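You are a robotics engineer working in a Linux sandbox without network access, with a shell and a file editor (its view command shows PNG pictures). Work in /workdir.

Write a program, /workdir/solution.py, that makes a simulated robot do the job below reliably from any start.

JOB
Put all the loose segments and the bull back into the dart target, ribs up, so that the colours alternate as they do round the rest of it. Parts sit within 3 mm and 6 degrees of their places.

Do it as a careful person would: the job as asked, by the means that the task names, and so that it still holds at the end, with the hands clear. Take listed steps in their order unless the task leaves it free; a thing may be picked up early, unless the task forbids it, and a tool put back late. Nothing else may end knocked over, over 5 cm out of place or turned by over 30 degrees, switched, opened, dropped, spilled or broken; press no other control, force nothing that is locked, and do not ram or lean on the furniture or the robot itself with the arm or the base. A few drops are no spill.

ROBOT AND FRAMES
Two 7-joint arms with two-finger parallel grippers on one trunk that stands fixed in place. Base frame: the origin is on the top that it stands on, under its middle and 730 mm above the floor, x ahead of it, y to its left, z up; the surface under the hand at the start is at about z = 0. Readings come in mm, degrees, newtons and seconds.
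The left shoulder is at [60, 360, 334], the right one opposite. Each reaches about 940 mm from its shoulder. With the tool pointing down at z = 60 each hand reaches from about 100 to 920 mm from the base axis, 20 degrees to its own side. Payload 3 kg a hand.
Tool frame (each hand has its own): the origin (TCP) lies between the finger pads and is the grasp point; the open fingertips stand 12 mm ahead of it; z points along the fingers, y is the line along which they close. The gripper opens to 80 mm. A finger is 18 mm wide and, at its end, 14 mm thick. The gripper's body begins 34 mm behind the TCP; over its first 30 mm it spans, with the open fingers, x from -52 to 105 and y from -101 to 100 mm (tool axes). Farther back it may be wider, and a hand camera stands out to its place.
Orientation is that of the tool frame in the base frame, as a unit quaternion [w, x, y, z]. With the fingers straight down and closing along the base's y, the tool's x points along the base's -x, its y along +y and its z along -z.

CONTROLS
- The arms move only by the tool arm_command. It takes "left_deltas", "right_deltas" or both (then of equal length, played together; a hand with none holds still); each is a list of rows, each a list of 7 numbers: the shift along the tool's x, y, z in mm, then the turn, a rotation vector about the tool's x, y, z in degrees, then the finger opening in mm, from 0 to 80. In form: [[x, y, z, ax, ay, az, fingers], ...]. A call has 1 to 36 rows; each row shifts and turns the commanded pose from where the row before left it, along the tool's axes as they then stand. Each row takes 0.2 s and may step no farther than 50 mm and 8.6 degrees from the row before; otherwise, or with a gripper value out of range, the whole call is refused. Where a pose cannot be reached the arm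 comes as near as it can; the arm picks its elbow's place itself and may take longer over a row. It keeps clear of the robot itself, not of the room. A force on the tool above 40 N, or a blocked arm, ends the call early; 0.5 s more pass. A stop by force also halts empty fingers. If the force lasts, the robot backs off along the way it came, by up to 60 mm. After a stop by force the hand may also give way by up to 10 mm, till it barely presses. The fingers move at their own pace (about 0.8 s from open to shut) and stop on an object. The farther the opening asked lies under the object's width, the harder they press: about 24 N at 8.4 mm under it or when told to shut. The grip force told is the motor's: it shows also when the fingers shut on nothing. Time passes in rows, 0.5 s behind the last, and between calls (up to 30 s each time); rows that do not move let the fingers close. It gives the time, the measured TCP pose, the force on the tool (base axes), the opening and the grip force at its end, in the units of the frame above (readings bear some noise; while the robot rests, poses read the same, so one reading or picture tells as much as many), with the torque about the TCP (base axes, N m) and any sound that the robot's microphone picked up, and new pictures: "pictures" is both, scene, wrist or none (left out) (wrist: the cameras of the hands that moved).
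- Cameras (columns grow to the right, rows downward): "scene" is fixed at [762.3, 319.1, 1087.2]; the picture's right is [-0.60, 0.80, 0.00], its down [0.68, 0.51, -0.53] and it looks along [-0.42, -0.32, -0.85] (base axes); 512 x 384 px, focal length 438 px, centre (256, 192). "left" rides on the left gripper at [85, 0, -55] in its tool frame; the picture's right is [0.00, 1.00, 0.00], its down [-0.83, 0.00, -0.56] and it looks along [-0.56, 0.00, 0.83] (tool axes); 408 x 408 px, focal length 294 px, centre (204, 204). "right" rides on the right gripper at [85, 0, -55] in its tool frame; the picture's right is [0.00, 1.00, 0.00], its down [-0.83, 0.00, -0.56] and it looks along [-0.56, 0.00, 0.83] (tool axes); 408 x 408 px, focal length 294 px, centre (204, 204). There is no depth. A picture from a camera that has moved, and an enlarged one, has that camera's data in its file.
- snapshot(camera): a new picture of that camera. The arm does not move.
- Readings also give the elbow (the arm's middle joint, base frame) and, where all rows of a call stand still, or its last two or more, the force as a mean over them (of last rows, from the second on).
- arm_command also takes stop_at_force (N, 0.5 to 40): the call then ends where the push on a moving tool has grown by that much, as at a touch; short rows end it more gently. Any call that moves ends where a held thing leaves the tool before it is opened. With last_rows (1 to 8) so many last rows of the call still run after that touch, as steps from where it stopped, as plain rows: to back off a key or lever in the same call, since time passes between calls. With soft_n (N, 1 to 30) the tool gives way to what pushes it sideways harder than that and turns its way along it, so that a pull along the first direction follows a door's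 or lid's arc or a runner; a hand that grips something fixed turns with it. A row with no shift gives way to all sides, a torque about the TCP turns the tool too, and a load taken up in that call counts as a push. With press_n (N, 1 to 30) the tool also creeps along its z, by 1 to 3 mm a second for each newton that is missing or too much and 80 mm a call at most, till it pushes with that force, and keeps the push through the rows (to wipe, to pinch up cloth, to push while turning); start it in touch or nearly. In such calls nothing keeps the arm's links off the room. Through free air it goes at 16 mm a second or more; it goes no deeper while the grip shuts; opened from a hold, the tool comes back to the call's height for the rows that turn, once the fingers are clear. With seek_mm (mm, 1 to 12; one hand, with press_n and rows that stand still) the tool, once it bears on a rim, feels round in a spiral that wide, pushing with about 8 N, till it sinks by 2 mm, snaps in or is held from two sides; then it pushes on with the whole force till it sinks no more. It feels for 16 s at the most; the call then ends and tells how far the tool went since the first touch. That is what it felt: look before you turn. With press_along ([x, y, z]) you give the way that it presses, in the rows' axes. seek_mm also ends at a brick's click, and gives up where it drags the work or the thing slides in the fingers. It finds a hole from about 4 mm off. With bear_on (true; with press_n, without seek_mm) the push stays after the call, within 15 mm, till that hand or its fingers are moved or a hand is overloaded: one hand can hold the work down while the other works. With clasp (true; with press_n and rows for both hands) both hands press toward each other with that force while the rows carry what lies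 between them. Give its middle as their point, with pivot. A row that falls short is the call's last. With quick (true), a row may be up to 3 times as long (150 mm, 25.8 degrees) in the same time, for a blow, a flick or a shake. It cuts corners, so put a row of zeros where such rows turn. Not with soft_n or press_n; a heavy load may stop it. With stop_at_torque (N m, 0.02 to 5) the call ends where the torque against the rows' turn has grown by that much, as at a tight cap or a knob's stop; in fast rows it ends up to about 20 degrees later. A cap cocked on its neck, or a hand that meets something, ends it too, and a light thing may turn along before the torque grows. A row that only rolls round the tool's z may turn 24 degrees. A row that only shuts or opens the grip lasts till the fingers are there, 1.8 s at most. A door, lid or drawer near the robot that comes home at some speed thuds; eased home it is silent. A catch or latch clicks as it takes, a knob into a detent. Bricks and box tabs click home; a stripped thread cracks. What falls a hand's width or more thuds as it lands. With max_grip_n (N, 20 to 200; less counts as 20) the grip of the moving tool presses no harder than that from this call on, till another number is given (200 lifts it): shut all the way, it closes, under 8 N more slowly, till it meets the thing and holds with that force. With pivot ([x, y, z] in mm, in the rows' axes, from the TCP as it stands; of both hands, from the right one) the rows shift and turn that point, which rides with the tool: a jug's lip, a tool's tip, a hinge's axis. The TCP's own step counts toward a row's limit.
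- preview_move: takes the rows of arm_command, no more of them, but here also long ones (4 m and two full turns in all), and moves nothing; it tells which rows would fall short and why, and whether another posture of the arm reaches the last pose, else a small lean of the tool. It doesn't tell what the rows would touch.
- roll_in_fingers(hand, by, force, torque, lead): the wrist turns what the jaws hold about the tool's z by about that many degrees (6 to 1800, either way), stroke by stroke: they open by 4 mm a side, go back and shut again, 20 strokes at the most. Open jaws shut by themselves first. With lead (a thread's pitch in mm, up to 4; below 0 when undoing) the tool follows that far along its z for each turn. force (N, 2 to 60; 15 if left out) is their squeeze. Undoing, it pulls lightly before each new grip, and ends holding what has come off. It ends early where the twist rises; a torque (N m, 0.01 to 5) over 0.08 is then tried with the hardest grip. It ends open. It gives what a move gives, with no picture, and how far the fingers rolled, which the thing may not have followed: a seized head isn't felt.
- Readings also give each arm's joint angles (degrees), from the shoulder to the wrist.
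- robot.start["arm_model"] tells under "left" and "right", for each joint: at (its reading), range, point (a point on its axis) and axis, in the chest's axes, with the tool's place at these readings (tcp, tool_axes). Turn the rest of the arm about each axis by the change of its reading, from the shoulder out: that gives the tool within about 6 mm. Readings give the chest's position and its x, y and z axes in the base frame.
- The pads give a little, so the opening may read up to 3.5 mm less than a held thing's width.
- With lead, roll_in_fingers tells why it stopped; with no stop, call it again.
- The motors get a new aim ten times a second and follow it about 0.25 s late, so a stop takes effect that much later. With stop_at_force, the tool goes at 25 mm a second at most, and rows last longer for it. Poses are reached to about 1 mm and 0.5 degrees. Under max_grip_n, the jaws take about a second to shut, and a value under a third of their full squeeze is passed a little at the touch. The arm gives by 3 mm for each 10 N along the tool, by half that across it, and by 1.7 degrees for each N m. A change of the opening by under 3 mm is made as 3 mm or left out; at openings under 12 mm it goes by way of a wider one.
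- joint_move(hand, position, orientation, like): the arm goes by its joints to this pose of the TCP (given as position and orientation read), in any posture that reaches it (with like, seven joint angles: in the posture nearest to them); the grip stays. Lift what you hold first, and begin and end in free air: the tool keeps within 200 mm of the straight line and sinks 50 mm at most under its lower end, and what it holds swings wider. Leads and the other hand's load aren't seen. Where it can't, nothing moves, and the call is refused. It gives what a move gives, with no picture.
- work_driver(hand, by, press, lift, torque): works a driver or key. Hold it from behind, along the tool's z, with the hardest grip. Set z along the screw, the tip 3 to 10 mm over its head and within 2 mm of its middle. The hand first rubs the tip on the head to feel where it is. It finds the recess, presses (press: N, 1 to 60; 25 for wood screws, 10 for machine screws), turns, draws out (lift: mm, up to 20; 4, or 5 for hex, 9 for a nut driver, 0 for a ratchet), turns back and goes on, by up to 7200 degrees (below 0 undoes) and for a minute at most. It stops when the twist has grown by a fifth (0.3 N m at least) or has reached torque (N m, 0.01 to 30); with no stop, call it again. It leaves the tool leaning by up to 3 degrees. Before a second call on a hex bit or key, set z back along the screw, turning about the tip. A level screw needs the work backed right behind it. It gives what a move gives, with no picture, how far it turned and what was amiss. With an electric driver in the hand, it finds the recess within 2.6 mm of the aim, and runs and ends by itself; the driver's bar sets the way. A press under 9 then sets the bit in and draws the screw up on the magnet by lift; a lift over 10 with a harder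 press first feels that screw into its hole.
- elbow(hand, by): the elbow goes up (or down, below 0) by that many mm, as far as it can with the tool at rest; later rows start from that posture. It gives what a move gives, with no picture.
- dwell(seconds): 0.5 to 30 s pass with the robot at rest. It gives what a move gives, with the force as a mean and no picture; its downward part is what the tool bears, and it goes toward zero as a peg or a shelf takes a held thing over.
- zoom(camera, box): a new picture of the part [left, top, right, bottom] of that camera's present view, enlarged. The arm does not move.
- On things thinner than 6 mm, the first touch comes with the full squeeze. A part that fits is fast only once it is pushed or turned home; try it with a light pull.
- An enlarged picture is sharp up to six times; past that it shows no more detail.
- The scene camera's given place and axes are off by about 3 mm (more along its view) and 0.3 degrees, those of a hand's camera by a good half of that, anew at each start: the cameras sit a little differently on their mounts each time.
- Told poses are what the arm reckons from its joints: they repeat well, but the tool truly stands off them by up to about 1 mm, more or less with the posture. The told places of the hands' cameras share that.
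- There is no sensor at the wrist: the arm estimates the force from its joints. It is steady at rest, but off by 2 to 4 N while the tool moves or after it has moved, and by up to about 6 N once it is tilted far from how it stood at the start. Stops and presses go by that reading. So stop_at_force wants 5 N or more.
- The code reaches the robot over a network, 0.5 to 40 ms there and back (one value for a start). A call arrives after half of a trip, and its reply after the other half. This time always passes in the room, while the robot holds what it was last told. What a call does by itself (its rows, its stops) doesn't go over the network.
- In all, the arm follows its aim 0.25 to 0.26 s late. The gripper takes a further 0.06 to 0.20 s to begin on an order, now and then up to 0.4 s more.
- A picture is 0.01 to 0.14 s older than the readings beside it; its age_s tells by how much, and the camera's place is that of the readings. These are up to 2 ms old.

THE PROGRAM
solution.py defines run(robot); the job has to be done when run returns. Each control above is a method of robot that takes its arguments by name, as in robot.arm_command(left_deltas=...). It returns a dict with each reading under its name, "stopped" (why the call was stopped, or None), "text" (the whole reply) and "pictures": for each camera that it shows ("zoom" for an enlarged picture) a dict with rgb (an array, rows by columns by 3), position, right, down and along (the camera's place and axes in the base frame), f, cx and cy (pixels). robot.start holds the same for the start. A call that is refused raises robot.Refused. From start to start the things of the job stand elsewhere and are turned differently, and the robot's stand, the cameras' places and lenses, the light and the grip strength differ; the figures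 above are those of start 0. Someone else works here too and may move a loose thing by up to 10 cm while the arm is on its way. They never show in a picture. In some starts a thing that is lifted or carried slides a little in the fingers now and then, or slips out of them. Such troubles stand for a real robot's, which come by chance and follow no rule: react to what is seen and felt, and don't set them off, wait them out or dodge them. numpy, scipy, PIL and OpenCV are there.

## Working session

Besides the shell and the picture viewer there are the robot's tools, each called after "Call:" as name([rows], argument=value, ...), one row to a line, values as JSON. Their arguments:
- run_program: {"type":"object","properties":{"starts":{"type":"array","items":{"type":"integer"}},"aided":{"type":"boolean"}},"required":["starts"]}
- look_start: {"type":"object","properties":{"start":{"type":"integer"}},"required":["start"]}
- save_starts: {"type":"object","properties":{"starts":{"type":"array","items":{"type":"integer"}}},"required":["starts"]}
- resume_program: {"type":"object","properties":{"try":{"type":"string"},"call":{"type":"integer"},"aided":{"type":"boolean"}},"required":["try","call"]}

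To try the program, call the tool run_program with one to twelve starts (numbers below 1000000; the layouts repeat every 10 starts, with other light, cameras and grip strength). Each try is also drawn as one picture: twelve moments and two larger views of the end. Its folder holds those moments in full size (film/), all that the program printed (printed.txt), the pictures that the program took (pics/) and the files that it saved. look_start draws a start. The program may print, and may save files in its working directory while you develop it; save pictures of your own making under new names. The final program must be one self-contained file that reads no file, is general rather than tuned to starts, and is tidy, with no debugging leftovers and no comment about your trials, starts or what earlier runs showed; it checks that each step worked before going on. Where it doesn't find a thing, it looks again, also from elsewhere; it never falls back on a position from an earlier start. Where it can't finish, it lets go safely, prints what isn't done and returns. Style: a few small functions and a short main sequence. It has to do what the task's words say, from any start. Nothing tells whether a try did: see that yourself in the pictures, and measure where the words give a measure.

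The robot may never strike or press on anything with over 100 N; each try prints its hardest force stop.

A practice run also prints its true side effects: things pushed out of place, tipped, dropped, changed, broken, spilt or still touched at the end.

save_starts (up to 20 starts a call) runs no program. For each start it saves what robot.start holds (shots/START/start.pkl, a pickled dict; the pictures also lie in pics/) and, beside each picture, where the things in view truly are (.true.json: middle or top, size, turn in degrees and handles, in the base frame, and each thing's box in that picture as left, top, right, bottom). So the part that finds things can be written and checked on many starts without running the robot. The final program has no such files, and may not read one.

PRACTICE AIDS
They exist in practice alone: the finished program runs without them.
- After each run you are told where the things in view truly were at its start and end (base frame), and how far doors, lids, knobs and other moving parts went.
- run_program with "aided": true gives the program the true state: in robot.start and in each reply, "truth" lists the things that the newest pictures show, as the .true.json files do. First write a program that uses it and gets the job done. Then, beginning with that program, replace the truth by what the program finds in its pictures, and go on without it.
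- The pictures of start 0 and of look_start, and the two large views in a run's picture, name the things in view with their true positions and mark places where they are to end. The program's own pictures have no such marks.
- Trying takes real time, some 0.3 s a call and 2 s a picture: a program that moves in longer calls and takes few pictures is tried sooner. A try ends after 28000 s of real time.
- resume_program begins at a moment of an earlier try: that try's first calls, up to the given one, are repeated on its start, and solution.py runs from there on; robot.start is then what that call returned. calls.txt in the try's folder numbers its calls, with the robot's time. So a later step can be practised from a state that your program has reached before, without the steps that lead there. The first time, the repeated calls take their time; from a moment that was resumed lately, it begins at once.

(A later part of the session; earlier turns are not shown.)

Call:
run_program(starts=[10,11,12,13,14,15,16,17,18,19], aided=true)

```text
start 10: the program ran to its end; ended at 29 s after 21 calls; force stops 0; side effects: none; picture: runs/011_start10/film.png
truly, at the start (base frame, mm): narrow segment middle [393.0, 292.0, 13.0], turned -33.0 degrees; short ring segment middle [527.0, -621.0, 13.0], turned 63.0 degrees; wide segment middle [138.0, 152.0, 13.0], turned 94.0 degrees; long ring segment middle [309.0, 91.0, 13.0], turned 7.0 degrees; narrow segment middle [373.0, -590.0, 13.0], turned 116.0 degrees; short ring segment middle [145.0, -476.0, 13.0], turned 172.0 degrees; wide segment middle [515.0, -447.0, 13.0], turned -132.0 degrees; long ring segment middle [239.0, -439.0, 13.0], turned -22.0 degrees; narrow segment middle [531.0, 67.0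, 13.0], turned 116.0 degrees; short ring segment middle [433.0, 195.0, 13.0], turned -78.0 degrees; wide segment middle [320.0, -684.0, 13.0], turned -115.0 degrees; long ring segment middle [404.0, -503.0, 13.0], turned 34.0 degrees; narrow segment middle [232.0, 299.0, 13.0], turned -44.0 degrees; short ring segment middle [240.0, 117.0, 13.0], turned 70.0 degrees; wide segment middle [190.0, -670.0, 13.0], turned -159.0 degrees; long ring segment middle [516.0, 135.0, 13.0], turned -174.0 degrees
truly, at the end (base frame, mm): narrow segment middle [393.0, 292.0, 13.0], turned -33.0 degrees; short ring segment middle [527.0, -621.0, 13.0], turned 63.0 degrees; wide segment middle [138.0, 152.0, 13.0], turned 94.0 degrees; long ring segment middle [309.0, 91.0, 13.0], turned 7.0 degrees; narrow segment middle [373.0, -590.0, 13.0], turned 116.0 degrees; short ring segment middle [145.0, -476.0, 13.0], turned 172.0 degrees; wide segment middle [515.0, -447.0, 13.0], turned -132.0 degrees; long ring segment middle [239.0, -439.0, 13.0], turned -22.0 degrees; narrow segment middle [531.0, 67.0, 13.0], turned 116.0 degrees; short ring segment middle [433.0, 195.0, 13.0], turned -78.0 degrees; wide segment middle [320.0, -684.0, 13.0], turned -115.0 degrees; long ring segment middle [404.0, -503.0, 13.0], turned 34.0 degrees; narrow segment middle [232.0, 299.0, 13.0], turned -44.0 degrees; short ring segment middle [240.0, 117.0, 13.0], turned 70.0 degrees; wide segment middle [190.0, -670.0, 13.0], turned -159.0 degrees; long ring segment middle [516.0, 135.0, 13.0], turned -174.0 degrees
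left 150 580 [-66. -25.   1. 142.  -2.  97.  -4.] [150. 580. 430.] 1.5
left 460 540 [-27.  10.   1. 103.   2. 101.   4.] [460. 539. 430.] 1.0
left 460 170 [ 25.  11.   2. 102.  -2. 102.  -3.] [460. 170. 431.] 0.9
left 150 150 [ 62. -27.   2. 144.   3.  98.   3.] [150. 151. 430.] 1.0
right 150 580 [-62. -25.  -2. 142.  -3.  98.  -4.] [ 151. -580.  431.] 1.8
right 460 540 [-26.  10.   1. 103.   2. 101.   4.] [ 461. -540.  430.] 0.9
right 460 170 [ 25.  10.   2. 102.  -2. 101.  -3.] [ 460. -170.  430.] 1.0
right 150 150 [ 62. -27.   2. 143.   3.  98.   3.] [ 150. -151.  431.] 0.9

start 11: the program ran to its end; ended at 30 s after 21 calls; force stops 0; side effects: none; picture: runs/011_start11/film.png
truly, at the start (base frame, mm): narrow segment middle [339.0, 291.0, 13.0], turned -95.0 degrees; short ring segment middle [496.0, -574.0, 13.0], turned -92.0 degrees; wide segment middle [22.0, 111.0, 13.0], turned -169.0 degrees; long ring segment middle [288.0, 127.0, 13.0], turned -20.0 degrees; narrow segment middle [278.0, -505.0, 13.0], turned 83.0 degrees; short ring segment middle [257.0, -449.0, 13.0], turned 178.0 degrees; wide segment middle [433.0, -430.0, 13.0], turned -103.0 degrees; long ring segment middle [94.0, -483.0, 13.0], turned -32.0 degrees; narrow segment middle [375.0, 144.0, 13.0], turned -85.0 degrees; wide segment middle [318.0, -578.0, 13.0], turned -70.0 degrees; long ring segment middle [329.0, -434.0, 13.0], turned -54.0 degrees; narrow segment middle [57.0, 197.0, 13.0], turned -69.0 degrees; short ring segment middle [172.0, 184.0, 13.0], turned 46.0 degrees; wide segment middle [113.0, -563.0, 13.0], turned 76.0 degrees; long ring segment middle [465.0, 200.0, 13.0], turned -38.0 degrees; bull ring middle [207.0, -703.0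, 13.0], turned -92.0 degrees
truly, at the end (base frame, mm): narrow segment middle [339.0, 291.0, 13.0], turned -95.0 degrees; short ring segment middle [496.0, -574.0, 13.0], turned -92.0 degrees; wide segment middle [22.0, 111.0, 13.0], turned -169.0 degrees; long ring segment middle [288.0, 127.0, 13.0], turned -20.0 degrees; narrow segment middle [278.0, -505.0, 13.0], turned 83.0 degrees; short ring segment middle [257.0, -449.0, 13.0], turned 178.0 degrees; wide segment middle [433.0, -430.0, 13.0], turned -103.0 degrees; long ring segment middle [94.0, -483.0, 13.0], turned -32.0 degrees; narrow segment middle [375.0, 144.0, 13.0], turned -85.0 degrees; short ring segment middle [202.0, 250.0, 13.0], turned -101.0 degrees; wide segment middle [318.0, -578.0, 13.0], turned -70.0 degrees; long ring segment middle [329.0, -434.0, 13.0], turned -54.0 degrees; narrow segment middle [57.0, 197.0, 13.0], turned -69.0 degrees; short ring segment middle [172.0, 184.0, 13.0], turned 46.0 degrees; wide segment middle [113.0, -563.0, 13.0], turned 76.0 degrees; long ring segment middle [465.0, 200.0, 13.0], turned -38.0 degrees
left 150 580 [-66. -26.   1. 142.  -2.  97.  -5.] [150. 580. 431.] 1.3
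left 460 540 [-27.  10.   1. 103.   2. 101.   4.] [460. 540. 431.] 1.2
left 460 170 [ 24.  10.   2. 102.  -2. 101.  -3.] [460. 171. 430.] 1.1
left 150 150 [ 62. -27.   2. 143.   3.  98.   3.] [150. 150. 431.] 1.0
right 150 580 [-62. -26.  -2. 142.  -3.  98.  -3.] [ 150. -579.  431.] 1.5
right 460 540 [-26.  10.   0. 103.   2. 101.   4.] [ 460. -538.  431.] 0.8
right 460 170 [ 26.  10.   0. 102.  -2. 101.  -3.] [ 459. -168.  430.] 0.9
right 150 150 [ 62. -27.   2. 143.   3.  98.   3.] [ 150. -150.  430.] 0.9

start 12: the program ran to its end; ended at 30 s after 21 calls; force stops 0; side effects: none; picture: runs/011_start12/film.png
truly, at the start (base frame, mm): narrow segment middle [241.0, 186.0, 13.0], turned 95.0 degrees; short ring segment middle [469.0, -639.0, 13.0], turned -28.0 degrees; wide segment middle [114.0, 153.0, 13.0], turned -159.0 degrees; long ring segment middle [309.0, 87.0, 13.0], turned 25.0 degrees; narrow segment middle [345.0, -554.0, 13.0], turned -86.0 degrees; short ring segment middle [251.0, -440.0, 13.0], turned -34.0 degrees; wide segment middle [530.0, -461.0, 13.0], turned -154.0 degrees; long ring segment middle [223.0, -519.0, 13.0], turned -5.0 degrees; narrow segment middle [551.0, 97.0, 13.0], turned -142.0 degrees; short ring segment middle [396.0, 211.0, 13.0], turned -73.0 degrees; wide segment middle [326.0, -640.0, 13.0], turned -46.0 degrees; long ring segment middle [387.0, -471.0, 13.0], turned 24.0 degrees; narrow segment middle [219.0, 304.0, 13.0], turned -68.0 degrees; short ring segment middle [107.0, 40.0, 13.0], turned 178.0 degrees; wide segment middle [186.0, -655.0, 13.0], turned -126.0 degrees; long ring segment middle [458.0, 59.0, 13.0], turned -8.0 degrees
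truly, at the end (base frame, mm): narrow segment middle [241.0, 186.0, 13.0], turned 95.0 degrees; short ring segment middle [469.0, -639.0, 13.0], turned -28.0 degrees; wide segment middle [114.0, 153.0, 13.0], turned -159.0 degrees; long ring segment middle [309.0, 87.0, 13.0], turned 25.0 degrees; narrow segment middle [345.0, -554.0, 13.0], turned -86.0 degrees; short ring segment middle [251.0, -440.0, 13.0], turned -34.0 degrees; wide segment middle [530.0, -461.0, 13.0], turned -154.0 degrees; long ring segment middle [223.0, -519.0, 13.0], turned -5.0 degrees; narrow segment middle [551.0, 97.0, 13.0], turned -142.0 degrees; short ring segment middle [396.0, 211.0, 13.0], turned -73.0 degrees; wide segment middle [326.0, -640.0, 13.0], turned -46.0 degrees; long ring segment middle [387.0, -471.0, 13.0], turned 24.0 degrees; narrow segment middle [219.0, 304.0, 13.0], turned -68.0 degrees; short ring segment middle [107.0, 40.0, 13.0], turned 178.0 degrees; wide segment middle [186.0, -655.0, 13.0], turned -126.0 degrees; long ring segment middle [458.0, 59.0, 13.0], turned -8.0 degrees
left 150 580 [-66. -25.   1. 142.  -2.  97.  -5.] [150. 580. 430.] 1.4
left 460 540 [-26.  10.  -0. 103.   2. 101.   4.] [460. 539. 430.] 1.0
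left 460 170 [ 27.  11.  -0. 102.  -2. 102.  -3.] [460. 169. 430.] 1.0
left 150 150 [ 62. -27.   2. 143.   3.  98.   3.] [149. 151. 431.] 0.9
right 150 580 [-65. -25.   0. 142.  -2.  98.  -5.] [ 149. -580.  430.] 1.7
right 460 540 [-25.  10.  -1. 103.   3. 101.   4.] [ 460. -539.  430.] 1.0
right 460 170 [ 25.  11.   1. 102.  -2. 101.  -3.] [ 459. -169.  431.] 1.0
right 150 150 [ 62. -27.   2. 143.   3.  98.   3.] [ 149. -150.  430.] 0.8

start 13: the program ran to its end; ended at 28 s after 21 calls; force stops 0; side effects: none; picture: runs/011_start13/film.png
truly, at the start (base frame, mm): narrow segment middle [192.0, 190.0, 13.0], turned -82.0 degrees; short ring segment middle [452.0, -508.0, 13.0], turned -172.0 degrees; wide segment middle [74.0, 155.0, 13.0], turned -177.0 degrees; long ring segment middle [290.0, 141.0, 13.0], turned -4.0 degrees; narrow segment middle [296.0, -516.0, 13.0], turned -165.0 degrees; wide segment middle [400.0, -446.0, 13.0], turned -78.0 degrees; long ring segment middle [204.0, -514.0, 13.0], turned -9.0 degrees; narrow segment middle [398.0, 132.0, 13.0], turned -81.0 degrees; short ring segment middle [284.0, 220.0, 13.0], turned -109.0 degrees; wide segment middle [284.0, -624.0, 13.0], turned 38.0 degrees; long ring segment middle [274.0, -394.0, 13.0], turned 46.0 degrees; narrow segment middle [261.0, 316.0, 13.0], turned -55.0 degrees; short ring segment middle [168.0, 91.0, 13.0], turned 113.0 degrees; wide segment middle [194.0, -628.0, 13.0], turned 58.0 degrees; long ring segment middle [348.0, 209.0, 13.0], turned 14.0 degrees; bull ring middle [554.0, -535.0, 13.0], turned -112.0 degrees
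truly, at the end (base frame, mm): narrow segment middle [192.0, 190.0, 13.0], turned -82.0 degrees; short ring segment middle [452.0, -508.0, 13.0], turned -172.0 degrees; wide segment middle [74.0, 155.0, 13.0], turned -177.0 degrees; long ring segment middle [290.0, 141.0, 13.0], turned -4.0 degrees; narrow segment middle [296.0, -516.0, 13.0], turned -165.0 degrees; short ring segment middle [202.0, -412.0, 13.0], turned -90.0 degrees; wide segment middle [400.0, -446.0, 13.0], turned -78.0 degrees; long ring segment middle [204.0, -514.0, 13.0], turned -9.0 degrees; narrow segment middle [398.0, 132.0, 13.0], turned -81.0 degrees; short ring segment middle [284.0, 220.0, 13.0], turned -109.0 degrees; wide segment middle [284.0, -624.0, 13.0], turned 38.0 degrees; long ring segment middle [274.0, -394.0, 13.0], turned 46.0 degrees; narrow segment middle [261.0, 316.0, 13.0], turned -55.0 degrees; short ring segment middle [168.0, 91.0, 13.0], turned 113.0 degrees; wide segment middle [194.0, -628.0, 13.0], turned 58.0 degrees; long ring segment middle [348.0, 209.0, 13.0], turned 14.0 degrees
left 150 580 [-62. -26.  -2. 142.  -3.  97.  -3.] [150. 579. 430.] 1.4
left 460 540 [-26.  10.   1. 103.   2. 101.   4.] [460. 539. 430.] 1.1
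left 460 170 [ 26.  11.   0. 102.  -2. 102.  -3.] [460. 169. 430.] 1.1
left 150 150 [ 62. -27.   2. 144.   3.  98.   3.] [149. 151. 430.] 0.8
right 150 580 [-66. -26.   1. 142.  -2.  97.  -5.] [ 150. -579.  430.] 2.1
right 460 540 [-26.  10.   0. 103.   2. 101.   4.] [ 460. -539.  430.] 0.9
right 460 170 [ 25.  11.   2. 102.  -2. 102.  -3.] [ 461. -169.  430.] 1.0
right 150 150 [ 62. -27.   2. 143.   3.  98.   3.] [ 150. -150.  430.] 1.0

start 14: the program ran to its end; ended at 29 s after 21 calls; force stops 0; side effects: none; picture: runs/011_start14/film.png
truly, at the start (base frame, mm): narrow segment middle [415.0, 265.0, 13.0], turned -103.0 degrees; short ring segment middle [544.0, -658.0, 13.0], turned -40.0 degrees; wide segment middle [116.0, 31.0, 13.0], turned -45.0 degrees; long ring segment middle [338.0, 85.0, 13.0], turned -11.0 degrees; narrow segment middle [369.0, -549.0, 13.0], turned 60.0 degrees; short ring segment middle [310.0, -438.0, 13.0], turned -176.0 degrees; wide segment middle [467.0, -544.0, 13.0], turned -119.0 degrees; long ring segment middle [276.0, -570.0, 13.0], turned -18.0 degrees; narrow segment middle [434.0, 73.0, 13.0], turned -99.0 degrees; short ring segment middle [261.0, 134.0, 13.0], turned 103.0 degrees; wide segment middle [323.0, -657.0, 13.0], turned -92.0 degrees; long ring segment middle [200.0, -415.0, 13.0], turned -9.0 degrees; narrow segment middle [104.0, 218.0, 13.0], turned -90.0 degrees; short ring segment middle [189.0, -12.0, 13.0], turned 40.0 degrees; wide segment middle [82.0, -546.0, 13.0], turned -55.0 degrees; long ring segment middle [486.0, 166.0, 13.0], turned 36.0 degrees
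truly, at the end (base frame, mm): narrow segment middle [415.0, 265.0, 13.0], turned -103.0 degrees; short ring segment middle [544.0, -658.0, 13.0], turned -40.0 degrees; wide segment middle [116.0, 31.0, 13.0], turned -45.0 degrees; long ring segment middle [338.0, 85.0, 13.0], turned -11.0 degrees; narrow segment middle [369.0, -549.0, 13.0], turned 60.0 degrees; short ring segment middle [310.0, -438.0, 13.0], turned -176.0 degrees; wide segment middle [467.0, -544.0, 13.0], turned -119.0 degrees; long ring segment middle [276.0, -570.0, 13.0], turned -18.0 degrees; narrow segment middle [434.0, 73.0, 13.0], turned -99.0 degrees; short ring segment middle [261.0, 134.0, 13.0], turned 103.0 degrees; wide segment middle [323.0, -657.0, 13.0], turned -92.0 degrees; long ring segment middle [200.0, -415.0, 13.0], turned -9.0 degrees; narrow segment middle [104.0, 218.0, 13.0], turned -90.0 degrees; short ring segment middle [189.0, -12.0, 13.0], turned 40.0 degrees; wide segment middle [82.0, -546.0, 13.0], turned -55.0 degrees; long ring segment middle [486.0, 166.0, 13.0], turned 36.0 degrees
left 150 580 [-66. -25.   1. 142.  -2.  98.  -4.] [150. 580. 431.] 1.4
left 460 540 [-26.  10.   1. 103.   2. 101.   4.] [460. 540. 431.] 1.0
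left 460 170 [ 25.  11.   2. 102.  -2. 102.  -3.] [460. 169. 430.] 0.9
left 150 150 [ 62. -27.   2. 143.   3.  98.   3.] [150. 150. 430.] 0.8
right 150 580 [-66. -25.   1. 142.  -2.  97.  -4.] [ 150. -579.  430.] 1.6
right 460 540 [-26.  10.   1. 103.   2. 101.   4.] [ 461. -539.  430.] 0.9
right 460 170 [ 24.  10.   2. 102.  -2. 101.  -3.] [ 460. -169.  430.] 1.0
right 150 150 [ 62. -27.   2. 143.   3.  98.   3.] [ 150. -150.  430.] 0.8

start 15: the program ran to its end; ended at 29 s after 21 calls; force stops 0; side effects: none; picture: runs/011_start15/film.png
truly, at the start (base frame, mm): narrow segment middle [267.0, 609.0, 13.0], turned -85.0 degrees; short ring segment middle [462.0, -187.0, 13.0], turned 22.0 degrees; wide segment middle [162.0, 512.0, 13.0], turned 148.0 degrees; long ring segment middle [185.0, 388.0, 13.0], turned -5.0 degrees; narrow segment middle [340.0, -216.0, 13.0], turned -110.0 degrees; short ring segment middle [120.0, 10.0, 13.0], turned -67.0 degrees; wide segment middle [480.0, -79.0, 13.0], turned -26.0 degrees; long ring segment middle [210.0, -166.0, 13.0], turned 1.0 degrees; narrow segment middle [466.0, 478.0, 13.0], turned 178.0 degrees; short ring segment middle [282.0, 475.0, 13.0], turned -83.0 degrees; wide segment middle [180.0, -297.0, 13.0], turned -83.0 degrees; long ring segment middle [297.0, -92.0, 13.0], turned 18.0 degrees; narrow segment middle [107.0, 627.0, 13.0], turned -55.0 degrees; short ring segment middle [256.0, 404.0, 13.0], turned 105.0 degrees; wide segment middle [-22.0, -215.0, 13.0], turned -58.0 degrees; long ring segment middle [413.0, 541.0, 13.0], turned 98.0 degrees
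truly, at the end (base frame, mm): narrow segment middle [267.0, 609.0, 13.0], turned -85.0 degrees; short ring segment middle [462.0, -187.0, 13.0], turned 22.0 degrees; wide segment middle [162.0, 512.0, 13.0], turned 148.0 degrees; long ring segment middle [185.0, 388.0, 13.0], turned -5.0 degrees; narrow segment middle [340.0, -216.0, 13.0], turned -110.0 degrees; short ring segment middle [120.0, 10.0, 13.0], turned -67.0 degrees; wide segment middle [480.0, -79.0, 13.0], turned -26.0 degrees; long ring segment middle [210.0, -166.0, 13.0], turned 1.0 degrees; narrow segment middle [466.0, 478.0, 13.0], turned 178.0 degrees; short ring segment middle [282.0, 475.0, 13.0], turned -83.0 degrees; wide segment middle [180.0, -297.0, 13.0], turned -83.0 degrees; long ring segment middle [297.0, -92.0, 13.0], turned 18.0 degrees; narrow segment middle [107.0, 627.0, 13.0], turned -55.0 degrees; short ring segment middle [256.0, 404.0, 13.0], turned 105.0 degrees; wide segment middle [-22.0, -215.0, 13.0], turned -58.0 degrees; long ring segment middle [413.0, 541.0, 13.0], turned 98.0 degrees
left 150 580 [-62. -25.  -2. 142.  -3.  98.  -3.] [150. 580. 430.] 1.3
left 460 540 [-26.  10.   1. 103.   2. 101.   4.] [460. 540. 430.] 0.9
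left 460 170 [ 25.  11.   2. 102.  -2. 101.  -3.] [460. 170. 430.] 0.9
left 150 150 [ 62. -27.   2. 143.   3.  98.   3.] [150. 149. 430.] 0.9
right 150 580 [-65. -26.   1. 142.  -2.  97.  -5.] [ 149. -581.  430.] 1.7
right 460 540 [-26.  10.   0. 104.   2. 101.   4.] [ 460. -539.  430.] 0.9
right 460 170 [ 26.  11.   1. 102.  -2. 101.  -3.] [ 460. -170.  430.] 0.9
right 150 150 [ 62. -27.   2. 143.   3.  98.   3.] [ 150. -151.  431.] 1.1

start 16: the program ran to its end; ended at 29 s after 21 calls; force stops 0; side effects: none; picture: runs/011_start16/film.png
truly, at the start (base frame, mm): narrow segment middle [414.0, 298.0, 13.0], turned -109.0 degrees; short ring segment middle [490.0, -569.0, 13.0], turned -12.0 degrees; wide segment middle [168.0, 164.0, 13.0], turned 23.0 degrees; long ring segment middle [332.0, 94.0, 13.0], turned -8.0 degrees; narrow segment middle [334.0, -545.0, 13.0], turned -45.0 degrees; short ring segment middle [177.0, -340.0, 13.0], turned 75.0 degrees; wide segment middle [485.0, -480.0, 13.0], turned -67.0 degrees; long ring segment middle [230.0, -544.0, 13.0], turned 5.0 degrees; narrow segment middle [510.0, 93.0, 13.0], turned -93.0 degrees; short ring segment middle [260.0, 99.0, 13.0], turned 150.0 degrees; wide segment middle [333.0, -632.0, 13.0], turned -76.0 degrees; long ring segment middle [279.0, -464.0, 13.0], turned 3.0 degrees; narrow segment middle [204.0, 298.0, 13.0], turned -105.0 degrees; short ring segment middle [121.0, 71.0, 13.0], turned 17.0 degrees; wide segment middle [121.0, -524.0, 13.0], turned 52.0 degrees; long ring segment middle [477.0, 198.0, 13.0], turned -36.0 degrees
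truly, at the end (base frame, mm): narrow segment middle [414.0, 298.0, 13.0], turned -109.0 degrees; short ring segment middle [490.0, -569.0, 13.0], turned -12.0 degrees; wide segment middle [168.0, 164.0, 13.0], turned 23.0 degrees; long ring segment middle [332.0, 94.0, 13.0], turned -8.0 degrees; narrow segment middle [334.0, -545.0, 13.0], turned -45.0 degrees; short ring segment middle [177.0, -340.0, 13.0], turned 75.0 degrees; wide segment middle [485.0, -480.0, 13.0], turned -67.0 degrees; long ring segment middle [230.0, -544.0, 13.0], turned 5.0 degrees; narrow segment middle [510.0, 93.0, 13.0], turned -93.0 degrees; short ring segment middle [260.0, 99.0, 13.0], turned 150.0 degrees; wide segment middle [333.0, -632.0, 13.0], turned -76.0 degrees; long ring segment middle [279.0, -464.0, 13.0], turned 3.0 degrees; narrow segment middle [204.0, 298.0, 13.0], turned -105.0 degrees; short ring segment middle [121.0, 71.0, 13.0], turned 17.0 degrees; wide segment middle [121.0, -524.0, 13.0], turned 52.0 degrees; long ring segment middle [477.0, 198.0, 13.0], turned -36.0 degrees
left 150 580 [-66. -26.   1. 142.  -2.  97.  -5.] [150. 580. 430.] 1.4
left 460 540 [-27.  10.   1. 103.   2. 101.   4.] [460. 539. 431.] 1.1
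left 460 170 [ 26.  11.   1. 102.  -2. 101.  -3.] [460. 170. 431.] 0.9
left 150 150 [ 62. -27.   2. 143.   3.  98.   3.] [150. 150. 430.] 0.8
right 150 580 [-62. -25.  -2. 142.  -3.  98.  -4.] [ 150. -581.  430.] 1.7
right 460 540 [-27.  10.   1. 103.   2. 101.   4.] [ 461. -540.  430.] 0.9
right 460 170 [ 25.  11.   1. 102.  -2. 102.  -3.] [ 461. -170.  430.] 0.9
right 150 150 [ 62. -27.   2. 143.   3.  98.   3.] [ 150. -150.  430.] 0.9

start 17: the program ran to its end; ended at 30 s after 21 calls; force stops 0; side effects: none; picture: runs/011_start17/film.png
truly, at the start (base frame, mm): narrow segment middle [361.0, 248.0, 13.0], turned -95.0 degrees; short ring segment middle [540.0, -551.0, 13.0], turned 30.0 degrees; wide segment middle [61.0, 221.0, 13.0], turned -133.0 degrees; long ring segment middle [253.0, 53.0, 13.0], turned 29.0 degrees; narrow segment middle [327.0, -575.0, 13.0], turned 62.0 degrees; short ring segment middle [128.0, -485.0, 13.0], turned -128.0 degrees; wide segment middle [495.0, -429.0, 13.0], turned -68.0 degrees; long ring segment middle [182.0, -583.0, 13.0], turned -26.0 degrees; narrow segment middle [444.0, 83.0, 13.0], turned -104.0 degrees; short ring segment middle [248.0, 166.0, 13.0], turned -76.0 degrees; wide segment middle [289.0, -668.0, 13.0], turned -42.0 degrees; long ring segment middle [385.0, -461.0, 13.0], turned 21.0 degrees; narrow segment middle [46.0, 116.0, 13.0], turned -84.0 degrees; short ring segment middle [98.0, 43.0, 13.0], turned 63.0 degrees; wide segment middle [179.0, -670.0, 13.0], turned 128.0 degrees; long ring segment middle [473.0, 156.0, 13.0], turned -11.0 degrees
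truly, at the end (base frame, mm): narrow segment middle [361.0, 248.0, 13.0], turned -95.0 degrees; short ring segment middle [540.0, -551.0, 13.0], turned 30.0 degrees; wide segment middle [61.0, 221.0, 13.0], turned -133.0 degrees; long ring segment middle [253.0, 53.0, 13.0], turned 29.0 degrees; narrow segment middle [327.0, -575.0, 13.0], turned 62.0 degrees; short ring segment middle [128.0, -485.0, 13.0], turned -128.0 degrees; wide segment middle [495.0, -429.0, 13.0], turned -68.0 degrees; long ring segment middle [182.0, -583.0, 13.0], turned -26.0 degrees; narrow segment middle [444.0, 83.0, 13.0], turned -104.0 degrees; short ring segment middle [248.0, 166.0, 13.0], turned -76.0 degrees; wide segment middle [289.0, -668.0, 13.0], turned -42.0 degrees; long ring segment middle [385.0, -461.0, 13.0], turned 21.0 degrees; narrow segment middle [46.0, 116.0, 13.0], turned -84.0 degrees; short ring segment middle [98.0, 43.0, 13.0], turned 63.0 degrees; wide segment middle [179.0, -670.0, 13.0], turned 128.0 degrees; long ring segment middle [473.0, 156.0, 13.0], turned -11.0 degrees
left 150 580 [-63. -25.  -2. 142.  -3.  98.  -4.] [150. 580. 430.] 1.2
left 460 540 [-26.  10.   1. 103.   2. 101.   4.] [460. 539. 431.] 1.0
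left 460 170 [ 25.  11.   2. 102.  -2. 102.  -3.] [460. 170. 430.] 0.8
left 150 150 [ 62. -27.   2. 144.   3.  98.   3.] [149. 150. 430.] 0.8
right 150 580 [-66. -25.   1. 142.  -2.  98.  -4.] [ 150. -581.  430.] 1.7
right 460 540 [-27.  10.   1. 103.   2. 101.   4.] [ 460. -541.  430.] 1.1
right 460 170 [ 25.  11.   2. 102.  -2. 102.  -3.] [ 461. -171.  430.] 1.0
right 150 150 [ 62. -27.   2. 143.   3.  98.   3.] [ 150. -152.  430.] 0.9

start 18: the program ran to its end; ended at 28 s after 21 calls; force stops 0; side effects: none; picture: runs/011_start18/film.png
truly, at the start (base frame, mm): narrow segment middle [246.0, 267.0, 13.0], turned -92.0 degrees; short ring segment middle [434.0, -577.0, 13.0], turned -100.0 degrees; wide segment middle [98.0, 238.0, 13.0], turned -66.0 degrees; long ring segment middle [287.0, 207.0, 13.0], turned -23.0 degrees; narrow segment middle [308.0, -424.0, 13.0], turned 81.0 degrees; short ring segment middle [178.0, -285.0, 13.0], turned -35.0 degrees; wide segment middle [466.0, -383.0, 13.0], turned 47.0 degrees; long ring segment middle [145.0, -445.0, 13.0], turned -8.0 degrees; narrow segment middle [413.0, 203.0, 13.0], turned -144.0 degrees; short ring segment middle [414.0, 286.0, 13.0], turned -82.0 degrees; wide segment middle [366.0, -545.0, 13.0], turned 9.0 degrees; long ring segment middle [238.0, -353.0, 13.0], turned 40.0 degrees; narrow segment middle [275.0, 405.0, 13.0], turned -105.0 degrees; short ring segment middle [99.0, 56.0, 13.0], turned 79.0 degrees; wide segment middle [185.0, -542.0, 13.0], turned 140.0 degrees; long ring segment middle [499.0, 266.0, 13.0], turned -28.0 degrees
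truly, at the end (base frame, mm): narrow segment middle [246.0, 267.0, 13.0], turned -92.0 degrees; short ring segment middle [434.0, -577.0, 13.0], turned -100.0 degrees; wide segment middle [98.0, 238.0, 13.0], turned -66.0 degrees; long ring segment middle [287.0, 207.0, 13.0], turned -23.0 degrees; narrow segment middle [308.0, -424.0, 13.0], turned 81.0 degrees; short ring segment middle [178.0, -285.0, 13.0], turned -35.0 degrees; wide segment middle [466.0, -383.0, 13.0], turned 47.0 degrees; long ring segment middle [145.0, -445.0, 13.0], turned -8.0 degrees; narrow segment middle [413.0, 203.0, 13.0], turned -144.0 degrees; short ring segment middle [414.0, 286.0, 13.0], turned -82.0 degrees; wide segment middle [366.0, -545.0, 13.0], turned 9.0 degrees; long ring segment middle [238.0, -353.0, 13.0], turned 40.0 degrees; narrow segment middle [275.0, 405.0, 13.0], turned -105.0 degrees; short ring segment middle [99.0, 56.0, 13.0], turned 79.0 degrees; wide segment middle [185.0, -542.0, 13.0], turned 140.0 degrees; long ring segment middle [499.0, 266.0, 13.0], turned -28.0 degrees
left 150 580 [-66. -25.   1. 142.  -2.  98.  -5.] [150. 580. 430.] 1.2
left 460 540 [-27.  10.   2. 103.   2. 101.   4.] [460. 540. 431.] 1.0
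left 460 170 [ 24.  11.   2. 102.  -2. 101.  -3.] [460. 169. 430.] 0.9
left 150 150 [ 62. -27.   2. 143.   3.  98.   3.] [150. 150. 430.] 0.9
right 150 580 [-66. -26.   1. 142.  -2.  97.  -5.] [ 149. -579.  430.] 1.7
right 460 540 [-26.  10.   0. 103.   2. 101.   4.] [ 460. -539.  430.] 0.8
right 460 170 [ 26.  11.   1. 102.  -2. 101.  -3.] [ 460. -169.  430.] 0.9
right 150 150 [ 62. -27.   2. 143.   3.  98.   3.] [ 149. -150.  430.] 0.8

start 19: the program ran to its end; ended at 29 s after 21 calls; force stops 0; side effects: none; picture: runs/011_start19/film.png
truly, at the start (base frame, mm): narrow segment middle [236.0, 143.0, 13.0], turned -77.0 degrees; short ring segment middle [634.0, -577.0, 13.0], turned -17.0 degrees; wide segment middle [145.0, 17.0, 13.0], turned 44.0 degrees; long ring segment middle [389.0, 93.0, 13.0], turned 20.0 degrees; narrow segment middle [379.0, -533.0, 13.0], turned 86.0 degrees; short ring segment middle [245.0, -474.0, 13.0], turned -78.0 degrees; wide segment middle [519.0, -445.0, 13.0], turned -166.0 degrees; long ring segment middle [206.0, -575.0, 13.0], turned 46.0 degrees; narrow segment middle [540.0, 45.0, 13.0], turned -33.0 degrees; short ring segment middle [332.0, 181.0, 13.0], turned -87.0 degrees; wide segment middle [287.0, -622.0, 13.0], turned -74.0 degrees; long ring segment middle [365.0, -458.0, 13.0], turned 19.0 degrees; narrow segment middle [231.0, 297.0, 13.0], turned 51.0 degrees; short ring segment middle [283.0, 52.0, 13.0], turned 87.0 degrees; wide segment middle [53.0, -600.0, 13.0], turned 130.0 degrees; long ring segment middle [454.0, 185.0, 13.0], turned -20.0 degrees
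truly, at the end (base frame, mm): narrow segment middle [236.0, 143.0, 13.0], turned -77.0 degrees; short ring segment middle [634.0, -577.0, 13.0], turned -17.0 degrees; wide segment middle [145.0, 17.0, 13.0], turned 44.0 degrees; long ring segment middle [389.0, 93.0, 13.0], turned 20.0 degrees; narrow segment middle [379.0, -533.0, 13.0], turned 86.0 degrees; short ring segment middle [245.0, -474.0, 13.0], turned -78.0 degrees; wide segment middle [519.0, -445.0, 13.0], turned -166.0 degrees; long ring segment middle [206.0, -575.0, 13.0], turned 46.0 degrees; narrow segment middle [540.0, 45.0, 13.0], turned -33.0 degrees; short ring segment middle [332.0, 181.0, 13.0], turned -87.0 degrees; wide segment middle [287.0, -622.0, 13.0], turned -74.0 degrees; long ring segment middle [365.0, -458.0, 13.0], turned 19.0 degrees; narrow segment middle [231.0, 297.0, 13.0], turned 51.0 degrees; short ring segment middle [283.0, 52.0, 13.0], turned 87.0 degrees; wide segment middle [53.0, -600.0, 13.0], turned 130.0 degrees; long ring segment middle [454.0, 185.0, 13.0], turned -20.0 degrees
left 150 580 [-62. -26.  -2. 142.  -3.  98.  -4.] [150. 580. 430.] 1.3
left 460 540 [-26.  10.   1. 103.   2. 101.   4.] [460. 540. 430.] 0.9
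left 460 170 [ 25.  11.   2. 102.  -2. 102.  -3.] [460. 169. 430.] 0.8
left 150 150 [ 62. -27.   2. 143.   3.  98.   3.] [150. 150. 431.] 0.8
right 150 580 [-66. -26.   1. 142.  -2.  97.  -5.] [ 150. -579.  430.] 1.8
right 460 540 [-26.  10.   0. 103.   3. 101.   4.] [ 460. -539.  431.] 0.9
right 460 170 [ 25.  10.   2. 102.  -2. 101.  -3.] [ 459. -169.  430.] 0.9
right 150 150 [ 62. -28.   2. 144.   3.  98.   3.] [ 149. -150.  430.] 0.8
```

```bash
cd /workdir; ls runs; cat runs/*_start10/printed.txt | cut -c1-200; grep -L "right 150 150" runs/*_start1?/printed.txt
```

```text
002_start1
003_start0
004_start0
005_start1
006_start0
007_start0
008_start0
009_start0
010_start0
011_start10
011_start11
011_start12
011_start13
011_start14
011_start15
011_start16
011_start17
011_start18
011_start19
left 150 580 [-66. -25.   1. 142.  -2.  97.  -4.] [150. 580. 430.] 1.5
left 460 540 [-27.  10.   1. 103.   2. 101.   4.] [460. 539. 430.] 1.0
left 460 170 [ 25.  11.   2. 102.  -2. 102.  -3.] [460. 170. 431.] 0.9
left 150 150 [ 62. -27.   2. 144.   3.  98.   3.] [150. 151. 430.] 1.0
right 150 580 [-62. -25.  -2. 142.  -3.  98.  -4.] [ 151. -580.  431.] 1.8
right 460 540 [-26.  10.   1. 103.   2. 101.   4.] [ 461. -540.  430.] 0.9
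right 460 170 [ 25.  10.   2. 102.  -2. 101.  -3.] [ 460. -170.  430.] 1.0
right 150 150 [ 62. -27.   2. 143.   3.  98.   3.] [ 150. -151.  431.] 0.9
```

```bash
cd /workdir; python3 -c "
import pickle,numpy as np,cv2
rows=[]
for s in (11,14,15,17):
    P=pickle.load(open(f'runs/011_start{s}/survey.pkl','rb'))
    rows.append(np.hstack([v[0]['rgb'] for k,v in P.items() if k in ((150,150),(460,170),(150,-580),(460,-540))]))
cv2.imwrite('pics/a.png',np.vstack(rows)[...,::-1])"
```

```text
(no output)
```

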